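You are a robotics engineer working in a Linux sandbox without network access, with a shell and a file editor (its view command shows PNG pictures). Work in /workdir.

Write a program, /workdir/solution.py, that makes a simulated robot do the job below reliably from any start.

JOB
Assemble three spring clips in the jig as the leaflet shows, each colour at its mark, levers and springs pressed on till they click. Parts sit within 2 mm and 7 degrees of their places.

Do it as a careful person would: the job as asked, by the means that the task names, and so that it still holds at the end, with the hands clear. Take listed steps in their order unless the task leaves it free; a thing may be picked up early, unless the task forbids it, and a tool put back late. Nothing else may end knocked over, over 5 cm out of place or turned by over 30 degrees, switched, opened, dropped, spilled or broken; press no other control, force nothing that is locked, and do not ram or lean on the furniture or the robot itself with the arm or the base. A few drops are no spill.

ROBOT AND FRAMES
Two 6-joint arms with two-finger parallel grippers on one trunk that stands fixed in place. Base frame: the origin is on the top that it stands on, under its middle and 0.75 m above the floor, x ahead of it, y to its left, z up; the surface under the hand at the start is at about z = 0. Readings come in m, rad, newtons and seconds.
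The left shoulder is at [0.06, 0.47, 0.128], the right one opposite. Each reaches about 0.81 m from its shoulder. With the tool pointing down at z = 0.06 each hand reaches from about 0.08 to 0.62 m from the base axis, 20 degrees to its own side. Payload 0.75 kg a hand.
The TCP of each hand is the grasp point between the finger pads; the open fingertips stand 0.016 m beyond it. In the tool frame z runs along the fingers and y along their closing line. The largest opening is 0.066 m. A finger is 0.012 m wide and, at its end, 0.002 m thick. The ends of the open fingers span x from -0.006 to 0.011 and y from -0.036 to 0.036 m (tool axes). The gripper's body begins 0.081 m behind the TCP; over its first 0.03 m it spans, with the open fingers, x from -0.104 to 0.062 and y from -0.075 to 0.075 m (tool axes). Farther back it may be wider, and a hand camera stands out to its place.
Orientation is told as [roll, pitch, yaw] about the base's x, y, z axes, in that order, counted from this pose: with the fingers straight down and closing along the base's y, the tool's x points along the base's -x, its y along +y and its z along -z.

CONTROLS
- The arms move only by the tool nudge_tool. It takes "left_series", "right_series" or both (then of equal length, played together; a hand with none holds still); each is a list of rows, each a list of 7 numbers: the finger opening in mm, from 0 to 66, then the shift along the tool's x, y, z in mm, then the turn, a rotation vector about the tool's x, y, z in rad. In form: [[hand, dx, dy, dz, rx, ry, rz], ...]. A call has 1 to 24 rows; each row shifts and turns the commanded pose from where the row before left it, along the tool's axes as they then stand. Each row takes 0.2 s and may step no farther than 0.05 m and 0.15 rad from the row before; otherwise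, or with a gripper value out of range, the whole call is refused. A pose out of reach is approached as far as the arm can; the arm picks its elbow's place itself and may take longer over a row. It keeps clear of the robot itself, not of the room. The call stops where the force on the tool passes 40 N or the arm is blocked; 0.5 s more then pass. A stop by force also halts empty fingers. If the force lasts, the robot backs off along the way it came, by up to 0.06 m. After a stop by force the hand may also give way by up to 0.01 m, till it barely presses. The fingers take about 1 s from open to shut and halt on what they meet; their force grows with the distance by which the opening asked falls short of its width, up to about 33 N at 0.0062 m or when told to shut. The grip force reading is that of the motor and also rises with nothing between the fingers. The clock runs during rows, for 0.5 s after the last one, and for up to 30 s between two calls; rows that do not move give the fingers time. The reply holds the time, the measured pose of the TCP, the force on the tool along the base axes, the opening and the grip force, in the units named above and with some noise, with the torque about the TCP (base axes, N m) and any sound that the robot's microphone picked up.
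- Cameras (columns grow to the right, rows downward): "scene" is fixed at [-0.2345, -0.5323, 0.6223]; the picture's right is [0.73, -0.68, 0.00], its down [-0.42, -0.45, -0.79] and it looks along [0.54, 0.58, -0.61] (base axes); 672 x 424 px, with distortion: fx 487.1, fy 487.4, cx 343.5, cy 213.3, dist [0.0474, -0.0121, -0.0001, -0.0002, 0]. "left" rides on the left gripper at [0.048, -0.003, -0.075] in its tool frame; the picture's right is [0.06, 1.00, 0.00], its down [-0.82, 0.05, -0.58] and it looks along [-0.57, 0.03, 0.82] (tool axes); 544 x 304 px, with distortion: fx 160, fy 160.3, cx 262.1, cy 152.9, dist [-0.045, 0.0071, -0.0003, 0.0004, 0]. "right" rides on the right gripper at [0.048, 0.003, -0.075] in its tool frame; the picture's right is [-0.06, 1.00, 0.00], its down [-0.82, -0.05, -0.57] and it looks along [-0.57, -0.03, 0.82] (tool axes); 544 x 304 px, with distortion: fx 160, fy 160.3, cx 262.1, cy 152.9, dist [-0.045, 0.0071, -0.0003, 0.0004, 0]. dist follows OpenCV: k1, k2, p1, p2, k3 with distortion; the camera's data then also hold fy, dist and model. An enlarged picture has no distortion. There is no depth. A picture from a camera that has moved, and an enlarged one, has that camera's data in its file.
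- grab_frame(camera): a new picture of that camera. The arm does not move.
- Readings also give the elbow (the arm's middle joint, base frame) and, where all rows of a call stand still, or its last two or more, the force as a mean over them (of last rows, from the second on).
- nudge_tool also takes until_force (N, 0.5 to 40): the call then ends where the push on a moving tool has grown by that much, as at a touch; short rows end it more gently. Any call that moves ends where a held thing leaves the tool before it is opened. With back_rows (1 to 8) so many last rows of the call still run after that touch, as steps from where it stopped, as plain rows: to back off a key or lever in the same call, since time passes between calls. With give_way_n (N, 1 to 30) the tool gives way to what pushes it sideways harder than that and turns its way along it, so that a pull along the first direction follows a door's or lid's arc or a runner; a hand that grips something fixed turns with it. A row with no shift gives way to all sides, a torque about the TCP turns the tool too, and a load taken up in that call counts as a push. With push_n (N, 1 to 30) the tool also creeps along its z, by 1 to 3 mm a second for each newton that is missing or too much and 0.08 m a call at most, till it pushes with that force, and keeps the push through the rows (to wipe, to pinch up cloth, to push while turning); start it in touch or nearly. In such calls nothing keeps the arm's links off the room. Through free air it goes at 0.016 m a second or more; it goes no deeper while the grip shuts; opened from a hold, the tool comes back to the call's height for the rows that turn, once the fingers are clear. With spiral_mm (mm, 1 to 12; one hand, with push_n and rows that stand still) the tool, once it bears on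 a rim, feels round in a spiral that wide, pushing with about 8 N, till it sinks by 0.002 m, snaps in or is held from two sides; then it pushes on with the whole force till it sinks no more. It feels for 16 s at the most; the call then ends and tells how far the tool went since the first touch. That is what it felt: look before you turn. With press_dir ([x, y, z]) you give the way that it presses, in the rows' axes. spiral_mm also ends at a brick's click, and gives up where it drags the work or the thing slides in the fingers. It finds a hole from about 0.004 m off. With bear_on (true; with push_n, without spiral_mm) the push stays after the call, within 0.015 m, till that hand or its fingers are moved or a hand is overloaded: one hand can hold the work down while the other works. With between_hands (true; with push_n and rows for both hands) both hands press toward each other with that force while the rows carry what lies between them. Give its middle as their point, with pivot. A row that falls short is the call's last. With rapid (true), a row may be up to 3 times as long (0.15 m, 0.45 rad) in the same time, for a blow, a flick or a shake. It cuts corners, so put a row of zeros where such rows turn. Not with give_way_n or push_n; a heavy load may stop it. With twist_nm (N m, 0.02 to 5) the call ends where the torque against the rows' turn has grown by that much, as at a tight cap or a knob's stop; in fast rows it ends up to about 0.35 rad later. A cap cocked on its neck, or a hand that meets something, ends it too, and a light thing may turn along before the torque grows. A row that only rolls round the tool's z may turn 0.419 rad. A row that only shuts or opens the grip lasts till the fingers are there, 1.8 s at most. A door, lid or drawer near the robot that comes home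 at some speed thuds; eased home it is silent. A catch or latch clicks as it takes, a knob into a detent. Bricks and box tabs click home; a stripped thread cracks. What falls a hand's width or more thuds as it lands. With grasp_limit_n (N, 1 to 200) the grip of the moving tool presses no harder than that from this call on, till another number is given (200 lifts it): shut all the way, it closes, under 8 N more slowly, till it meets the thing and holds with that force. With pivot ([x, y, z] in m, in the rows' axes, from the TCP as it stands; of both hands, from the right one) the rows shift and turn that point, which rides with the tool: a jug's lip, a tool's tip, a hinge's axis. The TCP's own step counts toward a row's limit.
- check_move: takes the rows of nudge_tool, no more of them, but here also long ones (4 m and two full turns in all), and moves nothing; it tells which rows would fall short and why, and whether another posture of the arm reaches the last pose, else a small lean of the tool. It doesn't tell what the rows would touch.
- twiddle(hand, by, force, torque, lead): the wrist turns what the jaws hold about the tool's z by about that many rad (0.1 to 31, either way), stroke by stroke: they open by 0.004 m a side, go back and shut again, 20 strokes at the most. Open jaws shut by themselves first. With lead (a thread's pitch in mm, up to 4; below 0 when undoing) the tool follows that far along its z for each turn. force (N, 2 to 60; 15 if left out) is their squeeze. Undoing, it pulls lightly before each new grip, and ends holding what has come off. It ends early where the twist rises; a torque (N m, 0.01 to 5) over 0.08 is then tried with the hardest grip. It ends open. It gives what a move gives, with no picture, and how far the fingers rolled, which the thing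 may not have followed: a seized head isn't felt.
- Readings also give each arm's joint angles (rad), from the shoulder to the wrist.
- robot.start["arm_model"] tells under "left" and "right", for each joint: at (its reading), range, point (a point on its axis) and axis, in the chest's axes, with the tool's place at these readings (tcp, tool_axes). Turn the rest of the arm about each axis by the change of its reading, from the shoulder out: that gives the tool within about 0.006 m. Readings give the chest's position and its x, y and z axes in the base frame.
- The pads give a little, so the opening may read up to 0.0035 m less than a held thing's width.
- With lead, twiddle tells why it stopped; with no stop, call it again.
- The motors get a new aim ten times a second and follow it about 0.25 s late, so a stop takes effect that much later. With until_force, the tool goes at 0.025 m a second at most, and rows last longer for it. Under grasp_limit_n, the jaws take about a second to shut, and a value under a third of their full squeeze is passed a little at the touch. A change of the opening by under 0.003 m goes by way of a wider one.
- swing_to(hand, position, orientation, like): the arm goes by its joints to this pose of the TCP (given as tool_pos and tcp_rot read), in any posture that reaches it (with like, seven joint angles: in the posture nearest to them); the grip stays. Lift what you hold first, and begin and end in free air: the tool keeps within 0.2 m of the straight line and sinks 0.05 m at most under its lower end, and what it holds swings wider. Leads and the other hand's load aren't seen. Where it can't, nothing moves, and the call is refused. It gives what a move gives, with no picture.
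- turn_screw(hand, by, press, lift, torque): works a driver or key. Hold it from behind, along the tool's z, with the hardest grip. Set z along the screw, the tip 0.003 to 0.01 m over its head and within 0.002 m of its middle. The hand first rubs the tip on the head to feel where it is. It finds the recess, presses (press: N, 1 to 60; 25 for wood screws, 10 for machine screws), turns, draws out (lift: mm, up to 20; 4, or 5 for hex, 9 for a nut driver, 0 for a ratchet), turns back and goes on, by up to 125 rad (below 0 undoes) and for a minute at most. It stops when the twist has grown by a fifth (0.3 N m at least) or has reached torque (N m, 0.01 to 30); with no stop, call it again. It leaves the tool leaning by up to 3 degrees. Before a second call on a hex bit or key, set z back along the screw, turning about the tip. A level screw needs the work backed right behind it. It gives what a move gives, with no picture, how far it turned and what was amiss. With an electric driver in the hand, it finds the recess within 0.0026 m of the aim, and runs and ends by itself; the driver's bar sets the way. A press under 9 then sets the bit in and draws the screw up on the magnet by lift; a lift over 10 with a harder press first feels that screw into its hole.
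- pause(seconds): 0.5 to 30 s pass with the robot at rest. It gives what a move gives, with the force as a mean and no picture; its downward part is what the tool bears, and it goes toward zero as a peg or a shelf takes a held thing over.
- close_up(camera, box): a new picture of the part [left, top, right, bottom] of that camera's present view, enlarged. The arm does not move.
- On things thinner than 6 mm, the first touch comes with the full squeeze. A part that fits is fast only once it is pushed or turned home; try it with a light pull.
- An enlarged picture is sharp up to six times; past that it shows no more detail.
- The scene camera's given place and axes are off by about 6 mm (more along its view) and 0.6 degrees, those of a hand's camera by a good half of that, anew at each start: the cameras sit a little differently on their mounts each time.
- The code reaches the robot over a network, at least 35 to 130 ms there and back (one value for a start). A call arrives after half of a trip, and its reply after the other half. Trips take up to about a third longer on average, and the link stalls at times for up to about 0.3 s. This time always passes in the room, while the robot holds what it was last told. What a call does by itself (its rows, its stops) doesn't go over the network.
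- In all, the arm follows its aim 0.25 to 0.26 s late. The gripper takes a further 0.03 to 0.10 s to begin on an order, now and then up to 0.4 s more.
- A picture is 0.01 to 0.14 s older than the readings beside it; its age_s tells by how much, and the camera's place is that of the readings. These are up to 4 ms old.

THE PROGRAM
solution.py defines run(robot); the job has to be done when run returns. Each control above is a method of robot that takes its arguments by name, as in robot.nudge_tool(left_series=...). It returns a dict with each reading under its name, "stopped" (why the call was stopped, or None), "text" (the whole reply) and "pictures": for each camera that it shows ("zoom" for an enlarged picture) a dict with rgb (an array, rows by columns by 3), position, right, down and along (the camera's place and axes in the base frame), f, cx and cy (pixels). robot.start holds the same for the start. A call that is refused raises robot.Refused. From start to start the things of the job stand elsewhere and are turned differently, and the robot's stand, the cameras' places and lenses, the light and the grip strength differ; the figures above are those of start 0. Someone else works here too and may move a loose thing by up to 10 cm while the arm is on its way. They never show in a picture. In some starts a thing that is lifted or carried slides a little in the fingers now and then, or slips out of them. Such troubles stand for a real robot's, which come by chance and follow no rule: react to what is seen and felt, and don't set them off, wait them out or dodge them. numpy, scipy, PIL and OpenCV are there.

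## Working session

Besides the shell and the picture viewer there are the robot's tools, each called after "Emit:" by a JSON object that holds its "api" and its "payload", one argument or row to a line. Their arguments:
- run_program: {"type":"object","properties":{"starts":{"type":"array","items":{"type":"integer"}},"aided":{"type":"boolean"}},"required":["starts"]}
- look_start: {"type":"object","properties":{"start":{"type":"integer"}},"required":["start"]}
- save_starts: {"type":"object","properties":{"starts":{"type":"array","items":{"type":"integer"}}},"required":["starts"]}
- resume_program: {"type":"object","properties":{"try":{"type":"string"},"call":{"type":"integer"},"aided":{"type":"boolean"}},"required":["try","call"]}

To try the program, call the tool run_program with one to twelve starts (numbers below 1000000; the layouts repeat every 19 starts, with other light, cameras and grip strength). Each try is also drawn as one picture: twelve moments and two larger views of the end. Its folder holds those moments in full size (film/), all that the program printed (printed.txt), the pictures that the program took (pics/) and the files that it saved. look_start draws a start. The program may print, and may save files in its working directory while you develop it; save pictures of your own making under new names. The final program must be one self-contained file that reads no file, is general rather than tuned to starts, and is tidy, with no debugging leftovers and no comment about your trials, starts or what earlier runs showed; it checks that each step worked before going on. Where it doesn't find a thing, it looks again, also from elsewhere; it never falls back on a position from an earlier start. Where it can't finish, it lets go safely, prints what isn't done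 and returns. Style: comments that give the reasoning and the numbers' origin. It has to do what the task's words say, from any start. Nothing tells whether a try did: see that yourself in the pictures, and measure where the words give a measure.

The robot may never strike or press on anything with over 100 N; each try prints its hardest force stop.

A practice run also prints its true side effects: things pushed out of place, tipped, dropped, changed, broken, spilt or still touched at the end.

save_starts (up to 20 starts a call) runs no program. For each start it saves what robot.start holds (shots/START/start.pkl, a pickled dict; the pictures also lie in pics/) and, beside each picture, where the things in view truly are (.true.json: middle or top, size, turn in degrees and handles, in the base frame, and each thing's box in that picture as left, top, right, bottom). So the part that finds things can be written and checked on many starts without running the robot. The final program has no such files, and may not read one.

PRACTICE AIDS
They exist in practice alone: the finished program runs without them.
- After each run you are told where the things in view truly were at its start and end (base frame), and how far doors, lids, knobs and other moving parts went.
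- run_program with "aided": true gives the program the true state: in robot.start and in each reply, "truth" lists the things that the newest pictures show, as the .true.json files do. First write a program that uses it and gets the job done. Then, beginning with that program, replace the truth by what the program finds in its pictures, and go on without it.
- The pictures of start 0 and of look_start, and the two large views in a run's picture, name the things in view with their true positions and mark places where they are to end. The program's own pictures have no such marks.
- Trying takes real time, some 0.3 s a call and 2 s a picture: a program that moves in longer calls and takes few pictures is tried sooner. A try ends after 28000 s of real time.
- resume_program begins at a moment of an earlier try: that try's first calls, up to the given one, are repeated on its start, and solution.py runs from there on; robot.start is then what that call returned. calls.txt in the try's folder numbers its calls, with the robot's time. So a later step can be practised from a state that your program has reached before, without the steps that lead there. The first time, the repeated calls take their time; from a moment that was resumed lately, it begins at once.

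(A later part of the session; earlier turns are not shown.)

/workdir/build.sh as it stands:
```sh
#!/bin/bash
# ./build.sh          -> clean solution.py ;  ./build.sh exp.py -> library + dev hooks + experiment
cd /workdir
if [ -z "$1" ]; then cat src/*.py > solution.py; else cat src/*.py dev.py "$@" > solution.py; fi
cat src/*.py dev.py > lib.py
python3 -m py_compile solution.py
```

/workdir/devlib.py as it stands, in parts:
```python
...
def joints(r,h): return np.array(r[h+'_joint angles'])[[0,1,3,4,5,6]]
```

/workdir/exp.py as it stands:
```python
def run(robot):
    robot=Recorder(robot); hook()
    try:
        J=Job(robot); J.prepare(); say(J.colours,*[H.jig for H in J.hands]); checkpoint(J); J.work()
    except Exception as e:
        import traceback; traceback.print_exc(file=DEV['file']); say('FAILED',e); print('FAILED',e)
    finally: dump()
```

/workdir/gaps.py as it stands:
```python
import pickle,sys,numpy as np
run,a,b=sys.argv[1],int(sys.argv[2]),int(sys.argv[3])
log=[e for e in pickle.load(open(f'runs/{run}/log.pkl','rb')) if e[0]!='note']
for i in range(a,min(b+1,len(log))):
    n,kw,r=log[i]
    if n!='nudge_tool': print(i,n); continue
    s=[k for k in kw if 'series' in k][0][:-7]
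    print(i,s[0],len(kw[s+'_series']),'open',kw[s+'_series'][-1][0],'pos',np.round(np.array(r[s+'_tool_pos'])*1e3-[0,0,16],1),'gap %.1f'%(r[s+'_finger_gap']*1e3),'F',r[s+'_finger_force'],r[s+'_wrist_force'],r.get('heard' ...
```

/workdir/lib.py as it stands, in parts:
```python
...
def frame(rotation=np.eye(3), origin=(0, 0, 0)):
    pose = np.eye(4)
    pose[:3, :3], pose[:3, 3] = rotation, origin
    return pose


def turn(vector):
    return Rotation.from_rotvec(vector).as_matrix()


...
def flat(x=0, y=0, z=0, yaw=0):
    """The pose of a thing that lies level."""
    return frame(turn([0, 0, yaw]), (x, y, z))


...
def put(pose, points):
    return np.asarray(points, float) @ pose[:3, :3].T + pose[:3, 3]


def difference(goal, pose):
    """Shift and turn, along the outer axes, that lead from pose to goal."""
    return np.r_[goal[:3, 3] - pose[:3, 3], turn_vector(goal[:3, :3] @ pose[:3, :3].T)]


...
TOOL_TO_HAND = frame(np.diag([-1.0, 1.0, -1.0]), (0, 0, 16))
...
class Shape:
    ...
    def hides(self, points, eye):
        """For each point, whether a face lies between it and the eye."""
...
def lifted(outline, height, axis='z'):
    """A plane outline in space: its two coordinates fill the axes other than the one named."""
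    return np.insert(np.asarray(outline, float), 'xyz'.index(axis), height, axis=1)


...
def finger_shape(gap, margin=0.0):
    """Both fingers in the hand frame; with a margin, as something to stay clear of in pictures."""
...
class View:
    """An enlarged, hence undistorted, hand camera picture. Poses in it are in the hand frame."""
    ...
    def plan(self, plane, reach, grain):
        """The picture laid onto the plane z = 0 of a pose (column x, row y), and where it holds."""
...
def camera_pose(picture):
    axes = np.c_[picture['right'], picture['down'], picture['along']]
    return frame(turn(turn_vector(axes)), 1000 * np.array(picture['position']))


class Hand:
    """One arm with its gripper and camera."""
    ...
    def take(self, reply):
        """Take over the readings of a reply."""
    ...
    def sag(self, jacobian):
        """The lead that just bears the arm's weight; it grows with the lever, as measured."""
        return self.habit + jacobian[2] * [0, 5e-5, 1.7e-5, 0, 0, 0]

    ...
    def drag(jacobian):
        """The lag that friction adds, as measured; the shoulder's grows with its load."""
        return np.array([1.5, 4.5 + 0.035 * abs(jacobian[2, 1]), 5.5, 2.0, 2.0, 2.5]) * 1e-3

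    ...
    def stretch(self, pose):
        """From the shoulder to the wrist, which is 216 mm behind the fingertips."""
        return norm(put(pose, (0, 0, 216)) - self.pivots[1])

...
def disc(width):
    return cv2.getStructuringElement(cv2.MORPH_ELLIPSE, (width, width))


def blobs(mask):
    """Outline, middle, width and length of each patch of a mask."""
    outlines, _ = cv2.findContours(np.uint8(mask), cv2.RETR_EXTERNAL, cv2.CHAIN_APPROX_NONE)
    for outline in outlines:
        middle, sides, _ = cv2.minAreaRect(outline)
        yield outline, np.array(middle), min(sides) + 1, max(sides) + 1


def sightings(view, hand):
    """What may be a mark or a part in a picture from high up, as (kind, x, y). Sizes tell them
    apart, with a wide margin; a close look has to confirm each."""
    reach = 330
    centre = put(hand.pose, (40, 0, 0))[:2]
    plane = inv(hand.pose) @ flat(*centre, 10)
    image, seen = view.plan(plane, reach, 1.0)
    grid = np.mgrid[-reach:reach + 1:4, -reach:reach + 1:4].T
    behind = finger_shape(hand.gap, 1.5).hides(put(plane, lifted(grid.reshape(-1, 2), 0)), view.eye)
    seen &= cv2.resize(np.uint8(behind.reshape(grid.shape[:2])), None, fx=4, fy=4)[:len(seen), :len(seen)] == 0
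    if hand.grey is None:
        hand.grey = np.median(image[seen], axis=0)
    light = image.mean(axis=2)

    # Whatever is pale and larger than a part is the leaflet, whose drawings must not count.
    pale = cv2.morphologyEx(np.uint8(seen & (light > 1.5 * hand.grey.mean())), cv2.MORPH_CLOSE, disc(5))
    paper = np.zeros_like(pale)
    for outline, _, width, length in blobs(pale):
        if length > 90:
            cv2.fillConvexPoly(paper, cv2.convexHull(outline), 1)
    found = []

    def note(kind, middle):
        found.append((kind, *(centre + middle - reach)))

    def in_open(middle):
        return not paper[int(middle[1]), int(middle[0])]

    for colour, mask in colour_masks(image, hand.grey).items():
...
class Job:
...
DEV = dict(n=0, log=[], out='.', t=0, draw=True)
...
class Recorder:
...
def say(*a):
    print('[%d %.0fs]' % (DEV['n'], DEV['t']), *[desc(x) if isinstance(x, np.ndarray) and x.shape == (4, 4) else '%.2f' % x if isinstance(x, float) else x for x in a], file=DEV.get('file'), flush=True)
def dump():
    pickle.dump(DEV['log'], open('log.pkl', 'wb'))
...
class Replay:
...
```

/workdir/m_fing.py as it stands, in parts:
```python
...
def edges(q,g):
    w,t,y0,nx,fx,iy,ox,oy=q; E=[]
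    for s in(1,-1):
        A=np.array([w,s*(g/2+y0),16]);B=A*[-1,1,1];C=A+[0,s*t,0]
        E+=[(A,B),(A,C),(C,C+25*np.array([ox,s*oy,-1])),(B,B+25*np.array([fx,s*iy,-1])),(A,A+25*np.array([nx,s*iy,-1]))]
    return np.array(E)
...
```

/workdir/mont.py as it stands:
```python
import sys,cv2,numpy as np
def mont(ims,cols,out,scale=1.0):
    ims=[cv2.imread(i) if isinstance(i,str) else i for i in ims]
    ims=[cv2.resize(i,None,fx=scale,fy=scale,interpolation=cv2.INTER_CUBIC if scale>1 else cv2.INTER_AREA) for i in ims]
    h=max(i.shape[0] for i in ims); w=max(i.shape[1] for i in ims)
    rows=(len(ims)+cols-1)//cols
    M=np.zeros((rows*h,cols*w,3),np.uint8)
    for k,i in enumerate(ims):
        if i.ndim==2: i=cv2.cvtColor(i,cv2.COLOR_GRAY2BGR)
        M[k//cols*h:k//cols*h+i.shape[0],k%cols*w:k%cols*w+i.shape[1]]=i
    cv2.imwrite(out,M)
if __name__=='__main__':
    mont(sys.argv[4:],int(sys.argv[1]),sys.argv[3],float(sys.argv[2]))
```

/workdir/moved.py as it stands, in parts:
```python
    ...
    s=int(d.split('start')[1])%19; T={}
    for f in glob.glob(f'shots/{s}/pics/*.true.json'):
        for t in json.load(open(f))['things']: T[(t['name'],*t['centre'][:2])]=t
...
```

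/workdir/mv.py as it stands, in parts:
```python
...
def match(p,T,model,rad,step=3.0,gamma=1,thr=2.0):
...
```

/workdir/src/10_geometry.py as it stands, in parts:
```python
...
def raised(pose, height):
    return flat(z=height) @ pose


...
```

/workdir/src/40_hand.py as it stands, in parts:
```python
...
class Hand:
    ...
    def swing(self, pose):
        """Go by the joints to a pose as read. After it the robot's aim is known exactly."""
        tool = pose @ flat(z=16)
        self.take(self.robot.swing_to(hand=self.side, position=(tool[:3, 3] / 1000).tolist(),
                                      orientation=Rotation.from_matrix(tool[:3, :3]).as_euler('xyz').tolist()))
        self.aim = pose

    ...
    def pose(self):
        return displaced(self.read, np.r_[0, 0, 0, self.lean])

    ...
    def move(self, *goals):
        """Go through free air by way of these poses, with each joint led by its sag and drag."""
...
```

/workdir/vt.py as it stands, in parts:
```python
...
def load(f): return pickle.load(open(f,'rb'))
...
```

View /workdir/v/a.png

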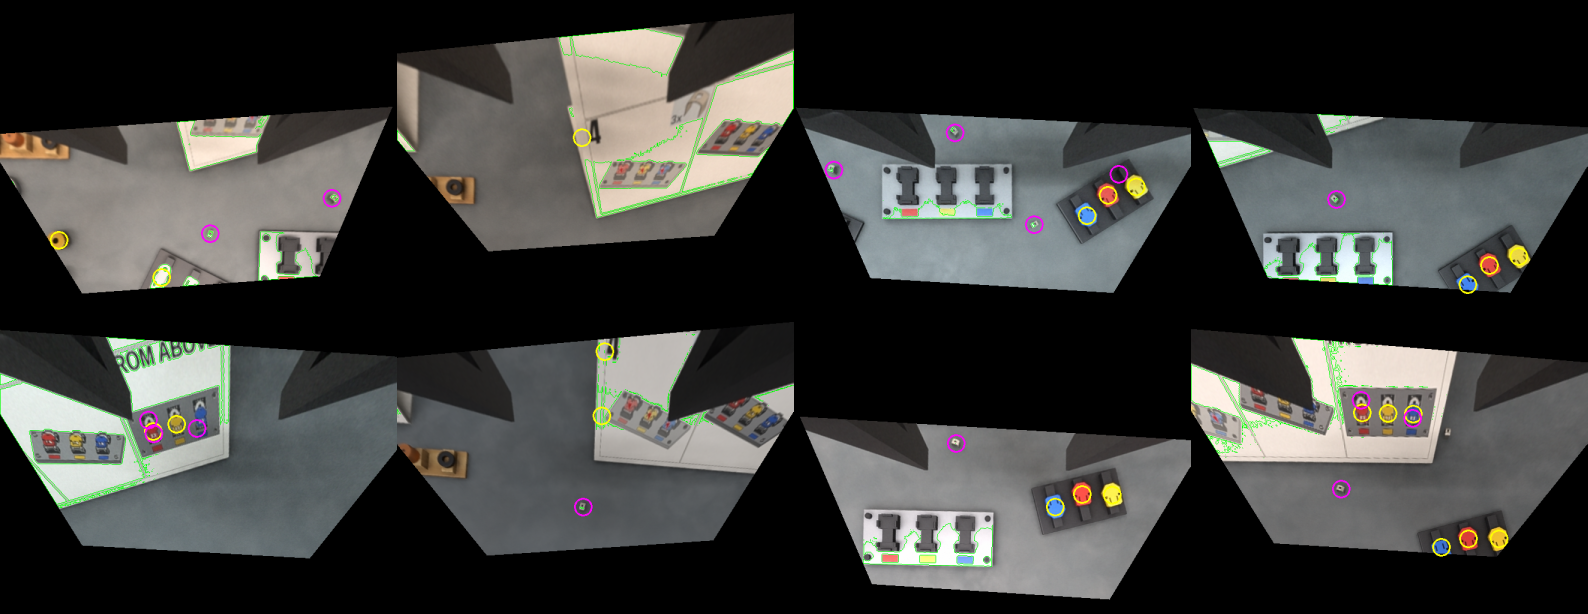

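```bash
cd /workdir && cat > q.py <<'E'
from lib import *
import glob,re
rows=[]
for d in sorted(glob.glob('runs/02[34]*')):
    log=[e for e in pickle.load(open(d+'/log.pkl','rb')) if e[0]!='note']; R=Replay(d+'/log.pkl'); HH={s:Hand(R,s) for s in ('left','right')}
    L=open(d+'/say.txt').read().split('\n')
    for i,l in enumerate(L):
        m=re.match(r'\[(\d+).*settle (\w+) (\d+) calls',l)
        if m and 'part in seat' in L[i-1] and int(m[3]):
            z=float(L[i-1].split()[7]); part=[x for x in L[:i] if ' fit ' in x and ('spring' in x or 'lever' in x or 'base' in x)]
            n,kw,r=log[int(m[1])]; s=[k for k in kw if 'series' in k][0][:-7]; H=HH[s]; H.take(r)
            rows.append((H.stretch(H.read),int(m[3]),m[2]=='True'))
rows=np.array(rows)
for a in range(440,600,20):
    r=rows[(rows[:,0]>=a)&(rows[:,0]<a+20)]
    if len(r): print(a,len(r),'mean %.1f'%r[:,1].mean(),'p90',np.percentile(r[:,1],90),'fails',(r[:,2]==0).sum())
E
python3 q.py; python3 gaps.py 024_start11 428 453 | cut -c1-110
```

```text
440 11 mean 4.3 p90 7.0 fails 0
460 39 mean 4.6 p90 9.600000000000009 fails 3
480 43 mean 5.1 p90 11.800000000000004 fails 2
500 19 mean 4.8 p90 14.999999999999996 fails 0
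520 47 mean 4.2 p90 8.399999999999999 fails 0
540 24 mean 5.6 p90 12.7 fails 0
560 41 mean 5.0 p90 15.0 fails 1
580 9 mean 2.7 p90 5.000000000000001 fails 0
428 close_up
429 l 2 open 0.0 pos [214.4 -57.3  36.2] gap 12.0 F 33.1 [2.1, -6.3, -0.4]  
430 l 2 open 0.0 pos [213.7 -56.9  36.3] gap 12.0 F 32.9 [0.3, -0.2, -1.2]  
431 l 2 open 0.0 pos [214.1 -58.2  38. ] gap 12.0 F 32.9 [-2.1, 7.3, -2.1]  
432 l 2 open 0.0 pos [214.1 -58.1  37. ] gap 12.0 F 32.7 [2.8, -8.0, 1.8]  
433 l 2 open 0.0 pos [214.2 -56.5  36.4] gap 12.0 F 33.3 [-0.8, 0.4, -0.9]  
434 l 2 open 0.0 pos [214.3 -57.5  36.7] gap 12.0 F 32.3 [0.0, -2.4, -0.2]  
435 l 2 open 0.0 pos [215.5 -56.9  37. ] gap 12.0 F 32.5 [1.2, -1.9, -1.6]  
436 l 9 open 0.0 pos [215.8 -56.1  35.4] gap 12.0 F 32.7 [1.3, -4.2, 1.1]  
437 l 9 open 0.0 pos [215.6 -55.9  35. ] gap 12.0 F 33.1 [-1.9, 1.3, 1.3]  
438 l 9 open 0.0 pos [214.3 -56.1  34.9] gap 12.0 F 33.3 [0.9, -1.7, 2.0]  
439 l 9 open 0.0 pos [214.4 -56.7  34. ] gap 12.0 F 33.4 [1.6, -3.8, 1.7]  
440 l 9 open 0.0 pos [214.3 -56.8  35. ] gap 12.0 F 33.2 [1.4, -3.5, -2.1]  
441 l 9 open 0.0 pos [214.3 -56.6  34.2] gap 12.0 F 32.7 [1.6, -6.8, 1.2]  
442 l 2 open 0.0 pos [214.6 -57.7  38.8] gap 12.0 F 32.6 [-2.6, 8.9, -2.8]  
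443 l 2 open 0.0 pos [213.9 -55.8  34.2] gap 12.0 F 33.2 [2.8, -8.5, 1.1]  
444 l 2 open 0.0 pos [213.4 -55.6  35. ] gap 12.0 F 32.9 [0.6, -1.0, -1.0]  
445 l 2 open 0.0 pos [213.2 -55.7  35.2] gap 12.0 F 32.9 [1.5, -6.7, -0.6]  
446 l 2 open 0.0 pos [213.5 -55.6  36.1] gap 12.0 F 32.8 [-1.1, 5.6, -2.6]  
447 l 2 open 0.0 pos [213.6 -56.1  34.7] gap 12.0 F 33.2 [2.2, -10.0, 0.6]  
448 l 2 open 0.0 pos [213.7 -57.8  38.1] gap 12.0 F 33.4 [-0.8, 7.3, -2.6]  
449 l 2 open 0.0 pos [213.2 -57.9  36.5] gap 12.0 F 33.6 [0.5, 0.4, 2.1]  
450 l 2 open 0.0 pos [212.5 -56.3  36.3] gap 12.0 F 33.0 [0.9, -1.5, 1.0]  
451 l 2 open 0.0 pos [212.6 -56.6  36.3] gap 12.0 F 32.6 [0.4, -2.2, -0.1]  
452 l 2 open 0.0 pos [213.  -58.1  37. ] gap 12.0 F 32.9 [-1.6, 7.0, -2.6]  
453 l 2 open 0.0 pos [213.  -57.4  35.8] gap 12.0 F 32.5 [0.3, -1.4, -1.5]  
```

```bash
cd /workdir && cat > t_set.py <<'E'
# joint-space trace of a run: aim's lead before each call, and the motion that followed (mrad)
from lib import *
def trace(run,side):
    log=[e for e in pickle.load(open(f'runs/{run}/log.pkl','rb')) if e[0]!='note']; R=Replay(f'runs/{run}/log.pkl'); H=Hand(R,side); out={}
    aim=None
    for i,(n,kw,r) in enumerate(log):
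        if n=='swing_to' and kw['hand']==side:
            aim=frame(Rotation.from_euler('xyz',kw['orientation']).as_matrix(),1000*np.array(kw['position']))@flat(z=-16); H.take(r)
        if n=='nudge_tool' and side+'_series' in kw:
            a=aim@inv(TOOL_TO_HAND)
            for row in kw[side+'_series']: a=a@frame(turn(row[4:]),row[1:4])
            aim=a@TOOL_TO_HAND; before,J=H.read,H.jacobian; H.take(r)
            if r['stopped']: aim=H.read
            out[i]=(len(kw[side+'_series']),np.linalg.solve(J,difference(aim,before))*1e3,np.linalg.solve(J,difference(H.read,before))*1e3,H.sag(J)*1e3,H.drag(J)*1e3,H.joints.copy(),J)
    return out
if __name__=='__main__':
    T=trace(sys.argv[1],sys.argv[2]); np.set_printoptions(formatter={'float':lambda x:'%6.1f'%x})
    for i in range(int(sys.argv[3]),int(sys.argv[4])+1):
        if i in T: n,l,m,s,d,q,J=T[i]; print(i,n,'lead-sag',l-s,'moved',m)
    print('sag',s,'drag',d,'q',q)
E
python3 t_set.py 024_start11 left 427 453
```

```text
427 2 lead-sag [   3.7   32.7   26.3   -9.2  -45.6   -8.7] moved [   3.9   14.4    9.6   -7.0  -29.7   -6.5]
429 2 lead-sag [  -0.2   -0.7   11.2    0.2  -11.6    0.4] moved [   0.2    0.7    4.5    0.3   -5.2   -4.0]
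430 2 lead-sag [  -0.0    0.1    6.4   -0.0   -0.0    0.0] moved [  -0.1   -0.9    1.2    3.2    1.7   -1.3]
431 2 lead-sag [  -0.1    0.1   -2.8   -7.5   -7.8   -0.1] moved [   0.5   -0.4   -5.0   -1.5   -0.3   -5.2]
432 2 lead-sag [  -0.0    0.3   11.0    0.0   -7.7   11.6] moved [   0.1    0.1    3.2   -0.3   -3.6    7.5]
433 2 lead-sag [  -3.3    0.0    8.1    0.0   -0.1    0.0] moved [  -1.2    0.1    1.8    0.7    5.3   -0.5]
434 2 lead-sag [   0.1    0.3   -2.2   -0.0   -9.1    0.1] moved [  -0.1   -1.0    0.9    1.1   -5.7   -7.1]
435 2 lead-sag [  -0.0   -0.0   -1.4   -7.5   -0.3   11.7] moved [  -2.0   -0.1   -0.9   -1.2    2.3    2.4]
436 9 lead-sag [   0.5   21.6   -2.7   -1.8   -1.8    2.4] moved [   0.5    1.1    3.4   -3.9   -1.3    1.6]
437 9 lead-sag [   1.4   21.5   -7.1    1.8   -1.7    2.2] moved [   0.2    0.0    1.3    0.1   -0.4    0.1]
438 9 lead-sag [   1.0   18.2   -6.8    1.8   -1.7    2.2] moved [   1.3    0.4   -0.4    3.0    1.3    1.2]
439 9 lead-sag [  -1.3   19.7   -6.8   -1.8   -1.9    2.3] moved [   0.0    1.2    1.0    0.3   -4.7   -0.0]
440 9 lead-sag [  -1.5  -19.3   -6.4   -1.8    1.4    2.2] moved [   0.2   -1.9    0.1    0.2    0.3    0.1]
441 9 lead-sag [  -1.3    7.7   -6.9   -1.8    1.2    2.3] moved [   0.1   -0.8    4.2   -0.6   -4.1    0.1]
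442 2 lead-sag [  -0.1    0.1  -14.4   -0.0    7.1   -0.1] moved [   0.0    0.8  -17.0    0.0   15.9   -0.1]
443 2 lead-sag [   0.1    0.3   14.7   -0.0  -12.9    0.1] moved [   0.3   -0.3   16.0   -0.2   -9.9    0.1]
444 2 lead-sag [  -0.0    0.3  -12.6   -0.0   -0.1    0.0] moved [   0.4   -1.1   -0.7    0.9    3.0   -5.0]
445 2 lead-sag [   0.0    0.1  -11.6    0.0   -0.1   11.1] moved [  -0.1   -0.7    0.6    1.3   -0.8   -0.2]
446 2 lead-sag [  -0.0    0.3  -12.9   -7.4    0.2   11.2] moved [  -0.1    0.2   -3.4   -1.5    4.3    8.5]
447 2 lead-sag [   0.0   -0.0   -1.2   -0.0   -9.9    0.0] moved [   0.1   -0.3    5.4   -0.2   -9.3   -5.0]
448 2 lead-sag [   0.0   -0.1  -14.9    0.0   -0.2    7.9] moved [   0.0   -0.9   -9.9    1.9    4.7   -0.2]
449 2 lead-sag [  -0.0   27.5   -2.1   -7.7   -0.1    8.0] moved [   1.9    3.8   -1.7   -2.6    0.9    3.0]
450 2 lead-sag [  -5.1    0.2    7.3   -0.0    0.1   -0.1] moved [   0.2    0.3   -0.1    0.6    8.7    0.1]
451 2 lead-sag [  -5.3   -0.0    7.7    0.0  -14.6   -0.0] moved [   0.1   -0.6    1.1   -0.4   -2.7    0.1]
452 2 lead-sag [  -5.4    0.0   -2.2    0.0  -11.9   -0.1] moved [  -0.2    0.3   -2.8    0.7   -4.3   -0.2]
453 2 lead-sag [  -5.1   -0.1    9.9   -0.0   -7.9    0.1] moved [  -0.3   -0.9    5.7   -0.2   -3.6   -0.1]
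sag [   0.0  -27.5   -5.1    0.0    0.0    0.0] drag [   1.5   23.8    5.5    2.0    2.0    2.5] q [   1.3    0.8    1.0   -0.0    1.4    1.3]
```

```bash
cd /workdir && cat > q.py <<'E'
from t_set import *
import glob,os
rows=[]
for d in sorted(glob.glob('runs/024*')):
  for side in ('left','right'):
    T=trace(os.path.basename(d),side)
    for i,(n,l,m,s,dr,q,J) in T.items():
        if abs(l).max()<45 and i-1 in T: rows.append((n,l-s,m,dr,q,side=='left',T[i-1][1]-T[i-1][2]-T[i-1][3]))
pickle.dump(rows,open('v/rows.pkl','wb'))
n,l,m,dr,q,sd,prev=[np.array(x) for x in zip(*rows)]
print(len(n))
for j in (0,2,3,4,5):
    k=abs(m[:,j])>4
    e=(m[:,j]+np.sign(m[:,j])*dr[:,j]-l[:,j])[k]; cmd=(q[:,j]*1e3-m[:,j]+l[:,j])[k]
    per=np.exp(np.linspace(np.log(2),np.log(40),40000))
    P=np.array([abs(np.mean((e-e.mean())*np.exp(2j*np.pi*cmd/p))) for p in per])
    print(j,k.sum(),'mean %.1f sd %.1f'%(e.mean(),e.std()),'best period',per[P.argmax()].round(3),P.max().round(2))
    # does a joint move when its aim did not change?
    same=abs(l[:,j]-prev[:,j])<0.7
    print('   unchanged aim:',same.sum(),'sd moved %.1f'%m[same,j].std(),' share>4: %.2f'%(abs(m[same,j])>4).mean())
allsame=abs(l-prev).max(axis=1)<2.5
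print(allsame.sum(),m[allsame].std(axis=0))
E
python3 q.py
```

```text
1317
0 18 mean 12.2 sd 22.7 best period 3.929 11.86
   unchanged aim: 812 sd moved 0.7  share>4: 0.00
2 173 mean -10.9 sd 32.3 best period 36.349 6.82
   unchanged aim: 355 sd moved 2.8  share>4: 0.06
3 34 mean -2.7 sd 6.3 best period 4.822 2.46
   unchanged aim: 741 sd moved 1.0  share>4: 0.01
4 266 mean 12.8 sd 41.8 best period 2.044 5.9
   unchanged aim: 431 sd moved 2.9  share>4: 0.12
5 100 mean -13.0 sd 23.9 best period 6.732 6.78
   unchanged aim: 687 sd moved 1.5  share>4: 0.04
248 [0.466 0.764 1.137 0.373 1.303 0.681]
```

```bash
cd /workdir && cat > q.py <<'E'
from t_set import *
import glob,os
rows=[]
for d in sorted(glob.glob('runs/02[34]*')):
  if d.endswith('024_start10'): continue
  for side in ('left','right'):
    T=trace(os.path.basename(d),side)
    for i,(n,l,m,s,dr,q,J) in T.items():
        if abs(l).max()<45 and i-1 in T: rows.append((n,l-s,m,dr,q,side=='left',T[i-1][1]-T[i-1][2]-T[i-1][3],hash(d+side)%1000))
n,l,m,dr,q,sd,prev,rid=[np.array(x) for x in zip(*rows)]
print(len(n))
for j in (0,2,3,4,5):
    e=(m[:,j]+np.sign(m[:,j])*dr[:,j]-l[:,j]); k=(abs(m[:,j])>3)&(abs(e)<15)
    e=e[k]; cmd=(q[:,j]*1e3-m[:,j]+l[:,j])[k]
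    per=np.exp(np.linspace(np.log(2),np.log(40),40000))
    P=np.array([abs(np.mean((e-e.mean())*np.exp(2j*np.pi*cmd/p))) for p in per])
    print(j,k.sum(),'mean %.1f sd %.1f'%(e.mean(),e.std()),'best period',per[P.argmax()].round(3),P.max().round(2),'noise floor %.2f'%(e.std()*3/np.sqrt(len(e))))
# correlation of the errors between joints
E=m+np.sign(m)*dr-l; k=(abs(m[:,2])>3)&(abs(m[:,4])>3)&(abs(E[:,[2,4]]).max(1)<15); print(np.corrcoef(E[k,2],E[k,4])[0,1],k.sum())
E
python3 q.py
```

```text
2583
0 34 mean -0.2 sd 3.5 best period 3.126 1.52 noise floor 1.78
2 361 mean 1.0 sd 7.2 best period 4.798 1.01 noise floor 1.14
3 175 mean 0.5 sd 4.8 best period 4.34 1.01 noise floor 1.08
4 696 mean 0.8 sd 5.9 best period 2.206 0.51 noise floor 0.68
5 197 mean -1.5 sd 5.9 best period 38.242 1.33 noise floor 1.26
-0.8810020748369438 270
```

```bash
cd /workdir && cat > q.py <<'E'
from t_set import *
import glob,os
X=[]
for d in sorted(glob.glob('runs/02[34]*')):
  if d.endswith('024_start10'): continue
  for side in ('left','right'):
    T=trace(os.path.basename(d),side); ks=sorted(T)
    for a,b in zip(ks,ks[1:]):
        def err(i):
            n,l,m,s,dr,q,J=T[i]; return (m+np.sign(m)*dr-(l-s)),abs(m)>2.5
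        (ea,oa),(eb,ob)=err(a),err(b)
        step=T[b][1]-(T[a][1]-T[a][2]); J=T[b][6]
        X.append((ea[4],oa[4],eb[4],ob[4],norm(J[:3]@step)/1e3,norm(J[3:]@step),T[b][0],step[4],step[2],step[1],T[b][2][4]))
X=np.array(X); k=(X[:,1]>0)&(X[:,3]>0)&(abs(X[:,0])<25)&(abs(X[:,2])<25)
for lo,hi in ((0,2),(2,4),(4,8),(8,15),(15,40),(40,500)):
    r=X[k&(X[:,4]>=lo)&(X[:,4]<hi)]; print(lo,hi,len(r),'sd %.1f'%r[:,2].std(),'corr prev %.2f'%np.corrcoef(r[:,0],r[:,2])[0,1],'corr steps',[round(np.corrcoef(r[:,c],r[:,2])[0,1],2) for c in (7,8,9)], 'mean e*sign %.1f'%np.mean(r[:,2]*np.sign(r[:,10])))
E
python3 q.py
```

```text
0 2 52 sd 6.4 corr prev 0.62 corr steps [np.float64(-0.14), np.float64(0.09), np.float64(-0.28)] mean e*sign -0.2
2 4 181 sd 4.7 corr prev 0.47 corr steps [np.float64(-0.07), np.float64(0.03), np.float64(-0.01)] mean e*sign -0.9
4 8 165 sd 5.5 corr prev 0.31 corr steps [np.float64(-0.16), np.float64(0.18), np.float64(-0.25)] mean e*sign 0.6
8 15 314 sd 5.6 corr prev 0.24 corr steps [np.float64(-0.12), np.float64(0.09), np.float64(-0.18)] mean e*sign 1.5
15 40 502 sd 6.0 corr prev 0.18 corr steps [np.float64(-0.02), np.float64(0.06), np.float64(-0.21)] mean e*sign 0.9
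40 500 614 sd 9.0 corr prev 0.02 corr steps [np.float64(-0.17), np.float64(0.58), np.float64(-0.61)] mean e*sign -0.1
```

```bash
cd /workdir && cat > exp2.py <<'E'
def run(robot):
    robot=Recorder(robot); J=Job(robot); H=J.hands[1]
    H.swing(raised(H.read,5)); H.opening=40; H.move(flat(180,-320,100))
    def chk(pose):
        step=difference(inv(H.aim@inv(TOOL_TO_HAND))@pose@inv(TOOL_TO_HAND),np.eye(4))
        return robot.robot.check_move(right_series=[[40.0,*step.tolist()]])
    r=chk(flat(154,-344,12,-.14)); print({k:v for k,v in r.items() if k!='pictures'})
    r=chk(flat(200,-300,12,-.14)); print({k:v for k,v in r.items() if k!='pictures'})
    for x,y,yaw in ((154,-344,-8),(128,-335,-30),(176,-354,5),(126,-295,-3),(165,-316,-8),(128,-335,60),(128,-335,150)):
        o=[]
        for p in (0,.1,.2,.3,.4,.5,.6,-.2):
            t=chk(flat(x,y,12,np.radians(yaw))@frame(turn([0,p,0])))['text']
            o.append(t.split('short by')[1][:6] if 'short by' in t else ' ok')
        print(x,y,yaw,o)
E
./build.sh exp2.py
```

```text
(no output)
```

Emit:
{"api": "run_program", "payload": {
  "starts": [10]
}}

```text
start 10: the program ran to its end; ended at 7 s after 60 calls; force stops 0; side effects: none; picture: runs/025_start10/film.png
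truly, at the start (base frame, m): large clip base middle [0.314, 0.222, 0.021], turned -31.0 degrees; large clip base middle [0.287, 0.183, 0.021], turned 144.0 degrees; large clip base middle [0.265, 0.139, 0.021], turned -35.0 degrees; red clip lever middle [0.176, -0.3, 0.017], turned -14.0 degrees; large clip spring middle [0.401, 0.066, 0.006], turned 130.0 degrees; yellow clip lever middle [0.154, -0.344, 0.017], turned -8.0 degrees; large clip spring middle [0.213, -0.167, 0.006], turned 38.0 degrees; blue clip lever middle [0.175, -0.251, 0.017], turned 171.0 degrees; large clip spring middle [0.387, -0.204, 0.006], turned 149.0 degrees; ribbed parts board middle [0.289, 0.181, 0.008], turned -123.0 degrees; brass thumb nut middle [0.295, 0.4, 0.009], turned 90.0 degrees; ribbed parts board middle [0.168, -0.298, 0.008], turned -101.0 degrees; leaflet middle [0.596, 0.008, 0.133], turned -81.0 degrees; brass thumb nut middle [0.23, 0.4, 0.009], turned 90.0 degrees; thick black washer middle [0.46, 0.413, 0.016], turned -90.0 degrees; brass core insert middle [0.3, 0.475, 0.008], turned -80.0 degrees
truly, at the end (base frame, m): large clip base middle [0.314, 0.222, 0.021], turned -31.0 degrees; large clip base middle [0.287, 0.183, 0.021], turned 144.0 degrees; large clip base middle [0.265, 0.139, 0.021], turned -35.0 degrees; red clip lever middle [0.176, -0.3, 0.017], turned -14.0 degrees; large clip spring middle [0.401, 0.066, 0.006], turned 130.0 degrees; yellow clip lever middle [0.154, -0.344, 0.017], turned -8.0 degrees; large clip spring middle [0.213, -0.167, 0.006], turned 38.0 degrees; blue clip lever middle [0.175, -0.251, 0.017], turned 171.0 degrees; large clip spring middle [0.387, -0.204, 0.006], turned 149.0 degrees; ribbed parts board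 middle [0.168, -0.298, 0.008], turned -101.0 degrees; ribbed parts board middle [0.289, 0.181, 0.008], turned -123.0 degrees; brass thumb nut middle [0.295, 0.4, 0.009], turned 90.0 degrees; leaflet middle [0.596, 0.008, 0.133], turned -81.0 degrees; brass thumb nut middle [0.23, 0.4, 0.009], turned 90.0 degrees; thick black washer middle [0.46, 0.413, 0.016], turned -90.0 degrees; brass core insert middle [0.3, 0.475, 0.008], turned -80.0 degrees
{'stopped': None, 'text': "right hand would fall short: row 1 (row 1: the arm would meet the robot's body; short by 0.017 m and 0.017 rad; no clear posture reaches the last pose from here; it does with the tool turned by [-0.262, 0.035, 0.0] rad about the base axes)", 'right hand would fall short': "row 1 (row 1: the arm would meet the robot's body; short by 0.017 m and 0.017 rad; no clear posture reaches the last pose from here; it does with the tool turned by [-0.262, 0.035, 0.0] rad about the base axes)"}
{'stopped': None, 'text': 'every row is in reach', 'every row is in reach': ''}
154 -344 -8 [' 0.017', ' 0.014', ' 0.009', ' 0.004', ' ok', ' ok', ' ok', ' 0.023']
128 -335 -30 [' 0.017', ' 0.017', ' 0.015', ' 0.017', ' 0.02 ', ' 0.021', ' 0.023', ' 0.015']
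176 -354 5 [' 0.006', ' ok', ' ok', ' ok', ' ok', ' ok', ' ok', ' 0.02 ']
126 -295 -3 [' ok', ' ok', ' ok', ' ok', ' ok', ' ok', ' ok', ' ok']
165 -316 -8 [' ok', ' ok', ' ok', ' ok', ' ok', ' ok', ' ok', ' ok']
128 -335 60 [' ok', ' ok', ' ok', ' ok', ' ok', ' ok', ' ok', ' 0.015']
128 -335 150 [' 0.019', ' 0.017', ' 0.014', ' 0.011', ' 0.005', ' 0.008', ' 0.007', ' 0.024']
```

```bash
cd /workdir && cat > q.py <<'E'
import pickle,glob,collections
for d in sorted(glob.glob('runs/02[34]*')):
    log=[e for e in pickle.load(open(d+'/log.pkl','rb')) if e[0]!='note']
    o=[(i,k,str(v)[:110]) for i,(n,kw,r) in enumerate(log) if n!='start' for k,v in r.items() if 'reach' in k or 'short' in k]
    if o: print(d,len(o),o[:3])
keys=collections.Counter(k for n,kw,r in log for k in r); print(keys)
E
python3 q.py; for s in 7 10; do grep -B9 -m1 SLID runs/024_start$s/say.txt | cut -c1-150; done
```

```text
runs/024_start10 15 [(248, 'right hand out of reach, approached as far as the arm can', "row 1 (row 1: the arm would meet the robot's body; short by 0.005 m and 0.017 rad)"), (250, 'right hand out of reach, approached as far as the arm can', "row 3 (row 3: the arm would meet the robot's body; short by 0.004 m and 0.0 rad)"), (252, 'right hand out of reach, approached as far as the arm can', "row 1 (row 1: the arm would meet the robot's body; short by 0.009 m and 0.0 rad)")]
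Counter({'stopped': 349, 'text': 349, 'pictures': 349, 't': 254, 'left_tool_pos': 254, 'left_tcp_rot': 254, 'left_wrist_force': 254, 'left_moment': 254, 'left_finger_gap': 254, 'left_finger_force': 254, 'left_joint angles': 254, 'left_elbow': 254, 'right_tool_pos': 254, 'right_tcp_rot': 254, 'right_wrist_force': 254, 'right_moment': 254, 'right_finger_gap': 254, 'right_finger_force': 254, 'right_joint angles': 254, 'right_elbow': 254, 'chest position': 254, 'chest axes': 254, "right joints allow a turn about the tool's z of": 154, "left joints allow a turn about the tool's z of": 97, 'left_mean force': 73, 'right_mean force': 73, '3.94 times; it has an f, cx and cy of its own': 14, '3.43 times; it has an f, cx and cy of its own': 12, '3.45 times; it has an f, cx and cy of its own': 11, '4.94 times; it has an f, cx and cy of its own': 10, '3.44 times; it has an f, cx and cy of its own': 8, '3.93 times; it has an f, cx and cy of its own': 8, '2.52 times; it has an f, cx and cy of its own': 7, '1.88 times; it has an f, cx and cy of its own': 6, 'heard': 6, '3.95 times; it has an f, cx and cy of its own': 3, '3.41 times; it has an f, cx and cy of its own': 3, '3.39 times; it has an f, cx and cy of its own': 3, '3.46 times; it has an f, cx and cy of its own': 2, '4.93 times; it has an f, cx and cy of its own': 2, 'arm_model': 1, '2.53 times; it has an f, cx and cy of its own': 1, '3.42 times; it has an f, cx and cy of its own': 1, '2.51 times; it has an f, cx and cy of its own': 1, '4.98 times; it has an f, cx and cy of its own': 1, '4.99 times; it has an f, cx and cy of its own': 1, '3.92 times; it has an f, cx and cy of its own': 1})
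[304 439s]   identify 0.74 True [0.934 0.861 0.774]
[304 439s] located spring right (446.94 -51.60 1.44 | 0.0 0.0 114.5)
[306 444s]   fit spring 0.93 (3.63 -0.61 -32.13 | -0.3 -0.1 1.5)
[308 446s]   fit spring 0.87 (1.96 0.74 -14.76 | -0.1 -0.2 -0.1)
[309 447s]   settle True 1 calls 1s [-0.9  0.1 -9.8] -> [ 0.13  0.48  0.22  2.88  1.06 -2.06] habit [-1. -0.]
[310 447s]   fit spring 0.82 (2.03 0.42 -4.68 | -0.0 -0.2 -0.1)
[311 448s] held (1.13 0.00 -8.02 | 0.0 -0.1 0.0) 12.20
[315 456s]   fit spring 0.59 (4.43 -0.33 -8.01 | -0.1 -0.1 -0.5)
[315 456s]   fit spring 0.59 (4.43 -0.33 -8.01 | -0.1 -0.1 -0.5)
[315 456s] SLID (1.13 0.00 -8.02 | 0.0 -0.1 0.0) (4.43 -0.33 -8.01 | -0.1 -0.1 -0.5) 12.20
[24 30s]   fit base 0.80 (41.27 -7.42 -78.69 | -3.9 0.2 140.5)
[24 30s]   identify 0.80 True [1.537 1.454 1.433]
[24 30s] located base left (298.20 186.09 16.44 | 0.0 0.0 140.6)
[27 40s]   fit base 0.90 (13.81 4.23 -34.19 | -3.4 0.4 -0.8)
[29 41s]   fit base 0.93 (5.00 1.21 -6.94 | 0.1 0.0 -0.0)
[31 44s]   settle True 2 calls 2s [-0.3 -1.2 -6.3] -> [ 0.29  0.26 -0.06 -1.75  0.22  3.74] habit [-2.  1.]
[32 44s]   fit base 0.91 (6.23 -1.21 -0.85 | 0.2 -0.2 0.2)
[33 45s] held (5.34 -0.00 -0.95 | 0.0 -0.1 0.0) 21.70
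[37 56s]   fit base 0.91 (4.12 0.02 -3.29 | -0.2 1.0 0.4)
[37 56s] SLID (5.34 -0.00 -0.95 | 0.0 -0.1 0.0) (4.12 0.02 -3.29 | -0.2 1.0 0.4) 21.20
```

```bash
cd /workdir && python3 - <<'E'
def sub(f,a,b):
    s=open(f).read(); assert a in s,(f,a); open(f,'w').write(s.replace(a,b,1))
S='src/50_survey.py'
sub(S,'''def sightings(view, hand):''','''def rough(image):
    """Where a plan of 1 mm grain has edges. Shade and the table's mottle change by under 4 % a mm."""
    level = cv2.GaussianBlur(np.log(image.mean(axis=2) + 10), (0, 0), 0.8)
    return np.hypot(*np.gradient(level)) > 0.04


def sightings(view, hand):''')
sub(S,'''    # Whatever is pale and larger than a part is the leaflet, whose drawings must not count.
    pale = cv2.morphologyEx(np.uint8(seen & (light > 1.5 * hand.grey.mean())), cv2.MORPH_CLOSE, disc(5))
    paper = np.zeros_like(pale)
    for outline, _, width, length in blobs(pale):
        if length > 90:
            cv2.fillConvexPoly(paper, cv2.convexHull(outline), 1)
''','''    # A smooth area that is larger than a part and much paler than the table is the leaflet, whose
    # drawings must not count. The exposure varies, but a third of each picture is table.
    smooth = np.uint8(seen & ~rough(image))
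    table = np.percentile(light[seen], 25)
    paper = np.zeros_like(smooth)
    for outline, _, width, length in blobs(smooth):
        if length > 70:
            area = cv2.drawContours(np.zeros_like(smooth), [outline], 0, 1, cv2.FILLED) & smooth
            if np.median(light[area > 0]) > 1.5 * table:
                cv2.fillConvexPoly(paper, cv2.convexHull(outline), 1)
    DEV['paper'] = paper
''')
E
./build.sh exp.py; cat > q.py <<'E'
from lib import *
from mont import mont
import glob,json
ims=[];tot={}
class HH: pass
for f in sorted(glob.glob('v/surv_*.pkl')):
  s=int(f.split('start')[1][:-4])%19; T={}
  for g in glob.glob(f'shots/{s}/pics/*.true.json'):
        for t in json.load(open(g))['things']:
            if 'clip' in t['name']: T[(t['name'],*t['centre'][:2])]=t
  hits={k:0 for k in T}; false=[]
  for c in pickle.load(open(f,'rb')):
    v=View(c['p'],c['mount']); H=HH(); H.pose,H.gap,H.grey=c['pose'],c['gap'],c['grey']; seen_=sightings(v,H); bad=False
    for k,x,y in seen_:
        if 'mark' in k: continue
        m=[t for t in T if all(w in t[0] for w in k.split()) and np.hypot(t[1]*1e3-x,t[2]*1e3-y)<45]
        for t in m: hits[t]+=1
        if not m: false.append((k[:6],int(x),int(y))); bad|=x>430 and y<350
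    if bad:
        centre=put(c['pose'],(40,0,0))[:2]; im,seen=v.plan(inv(c['pose'])@flat(*centre,10),330,1.0)
        o=np.uint8(im[:,:,::-1]*seen[...,None]).copy(); cs,_=cv2.findContours(DEV['paper'],cv2.RETR_LIST,cv2.CHAIN_APPROX_NONE); cv2.drawContours(o,cs,-1,(0,255,0),1)
        for k,x,y in seen_:
            if 'mark' not in k: cv2.circle(o,tuple(np.int32(np.array([x,y])-centre+330).tolist()),14,(255,0,255) if k=='spring' else (0,255,255),2)
        ims.append(o[:,150:].transpose(1,0,2)[::-1,::-1].copy())
  print(f[7:-4],list(hits.values()),false)
if ims: mont(ims[:12],4,'v/a.png',0.6)
E
python3 q.py
```

```text
023_start0 [2, 3, 2, 1, 3, 1, 2, 1, 2] []
023_start1 [2, 4, 4, 2, 3, 2, 2, 2, 2] [('yellow', 284, 441), ('yellow', 282, 381), ('yellow', 220, 381), ('yellow', 289, 391), ('spring', 291, 395), ('red le', 589, -137)]
023_start13 [2, 3, 2, 2, 3, 3, 2, 2, 2] [('base', 286, 132), ('red le', 582, -89), ('yellow', 582, -130)]
023_start18 [1, 1, 3, 2, 2, 2, 2, 2, 3] [('spring', 323, 157), ('spring', 328, 108), ('yellow', 409, 455)]
023_start2 [4, 3, 1, 2, 2, 2, 2, 2] [('yellow', 251, 407), ('yellow', 315, 397)]
023_start3 [2, 2, 2, 2, 2, 2, 2, 2, 3] [('yellow', 463, 451)]
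023_start4 [3, 3, 1, 1, 1, 2, 1, 1, 1] [('yellow', 232, 403), ('yellow', 297, 399)]
023_start6 [1, 1, 2, 2, 2, 2, 4, 2, 1] [('yellow', 240, 404), ('yellow', 306, 404)]
024_start0 [2, 3, 2, 1, 2, 1, 2, 1, 2] []
024_start10 [3, 4, 2, 1, 2, 1, 2, 1, 2] [('yellow', 269, 422), ('yellow', 327, 422)]
024_start11 [2, 3, 2, 2, 2, 2, 3, 2, 1] [('yellow', 252, 378), ('yellow', 188, 376), ('yellow', 259, 380), ('spring', 250, -331)]
024_start12 [2, 2, 0, 1, 2, 1, 2, 2, 1] [('base', 278, 237), ('base', 259, 257)]
024_start4 [3, 3, 1, 1, 2, 2, 1, 1, 1] [('yellow', 232, 403), ('yellow', 297, 399)]
024_start7 [2, 2, 1, 2, 2, 2, 3, 2, 3] [('base', 319, 27), ('yellow', 455, 442)]
024_start8 [2, 3, 2, 2, 2, 2, 2, 1, 1] [('yellow', 278, 438), ('yellow', 214, 383), ('yellow', 271, 376), ('yellow', 294, 389), ('spring', 295, 393), ('yellow', 454, -52)]
024_start9 [2, 3, 3, 2, 2, 2, 2, 2, 3] [('yellow', 224, 397), ('yellow', 280, 391), ('yellow', 302, 399), ('spring', 302, 403)]
```

View /workdir/v/a.png

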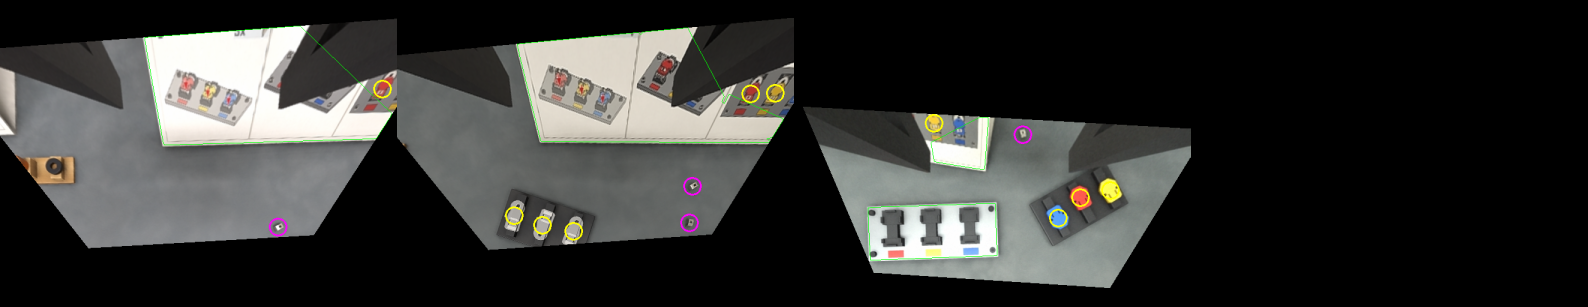

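```bash
cd /workdir && cat > cases.py <<'E'
from lib import *
import re,glob
def P(s):
    v=[float(x) for x in s.replace('|','').split()]; return frame(Rotation.from_euler('xyz',v[3:],degrees=True).as_matrix(),v[:3])
class Run:
    def __init__(s,d):
        s.log=[e for e in pickle.load(open(d+'/log.pkl','rb')) if e[0]!='note']; R=Replay(d+'/log.pkl'); s.L=open(d+'/say.txt').read().split('\n')
        s.H={k:Hand(R,k) for k in ('left','right')}
        for l in s.L[:12]:
            m=re.match(r'\[(\d+).*fit other \S+ \((.*)\)',l)
            if m: H=s.H[s.log[int(m[1])][1]['camera']]; H.mount=inv(P(m[2]))@H.stated_mount
    def view(s,c):
        H=s.H[s.log[c][1]['camera']]; p=s.log[c][2]['pictures']['zoom']; H.read=camera_pose(p)@inv(H.stated_mount)
        H.gap=next(r[H.side+'_finger_gap']*1e3 for n,k,r in s.log[c::-1] if 't' in r); return View(p,H.mount),H
E
cat > q.py <<'E'
from cases import *
res={}
for d in sorted(glob.glob('runs/02[34]*')):
    R=Run(d); last=None
    for l in R.L:
        m=re.match(r'\[(\d+).* fit (\w+) (\S+) \((.*)\)',l)
        if m: last=m
        m2=re.search(r'located .* \((\S+) (\S+)',l)
        if m2:
            v,H=R.view(int(last[1])); pose=P(last[4]); r0={'base':27,'lever':20,'spring':12}[last[2]]
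            im,seen=v.plan(pose,r0+15,1.0); g=np.mgrid[-r0-15:r0+16,-r0-15:r0+16].T; ring=seen&(norm(g,axis=2)>r0)&(norm(g,axis=2)<r0+15)
            ring[ring]=~finger_shape(66,2).hides(put(pose,lifted(g[ring],0)),v.eye)
            res.setdefault(last[2],[]).append((round(rough(im)[ring].mean(),2),float(last[3]),d[-10:],last[1],m2[1][:3]))
for k,r in res.items():
    r.sort(); print(k,len(r),'median',r[len(r)//2][0]); [print('  ',*x) for x in r[-7:]]
E
python3 q.py
```

```text
base 60 median 0.25
   0.32 0.8 24_start10 24 298
   0.33 0.8 23_start13 24 356
   0.33 0.92 023_start3 24 319
   0.34 0.82 023_start3 50 319
   0.35 0.79 24_start10 61 274
   0.36 0.54 23_start18 75 509
   0.36 0.9 23_start13 66 350
lever 50 median 0.22
   0.25 0.96 24_start10 171 181
   0.25 0.97 024_start7 115 361
   0.26 0.84 023_start1 195 284
   0.26 0.93 023_start2 215 354
   0.26 0.96 024_start7 169 347
   0.28 0.54 23_start18 246 412
   0.28 0.96 23_start13 219 321
spring 46 median 0.02
   0.05 0.93 023_start1 466 177
   0.06 0.82 23_start13 422 397
   0.08 0.94 023_start2 462 527
   0.25 0.71 24_start11 394 536
   0.26 0.59 023_start6 523 509
   0.31 0.58 023_start2 449 527
   0.38 0.52 023_start6 537 539
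```

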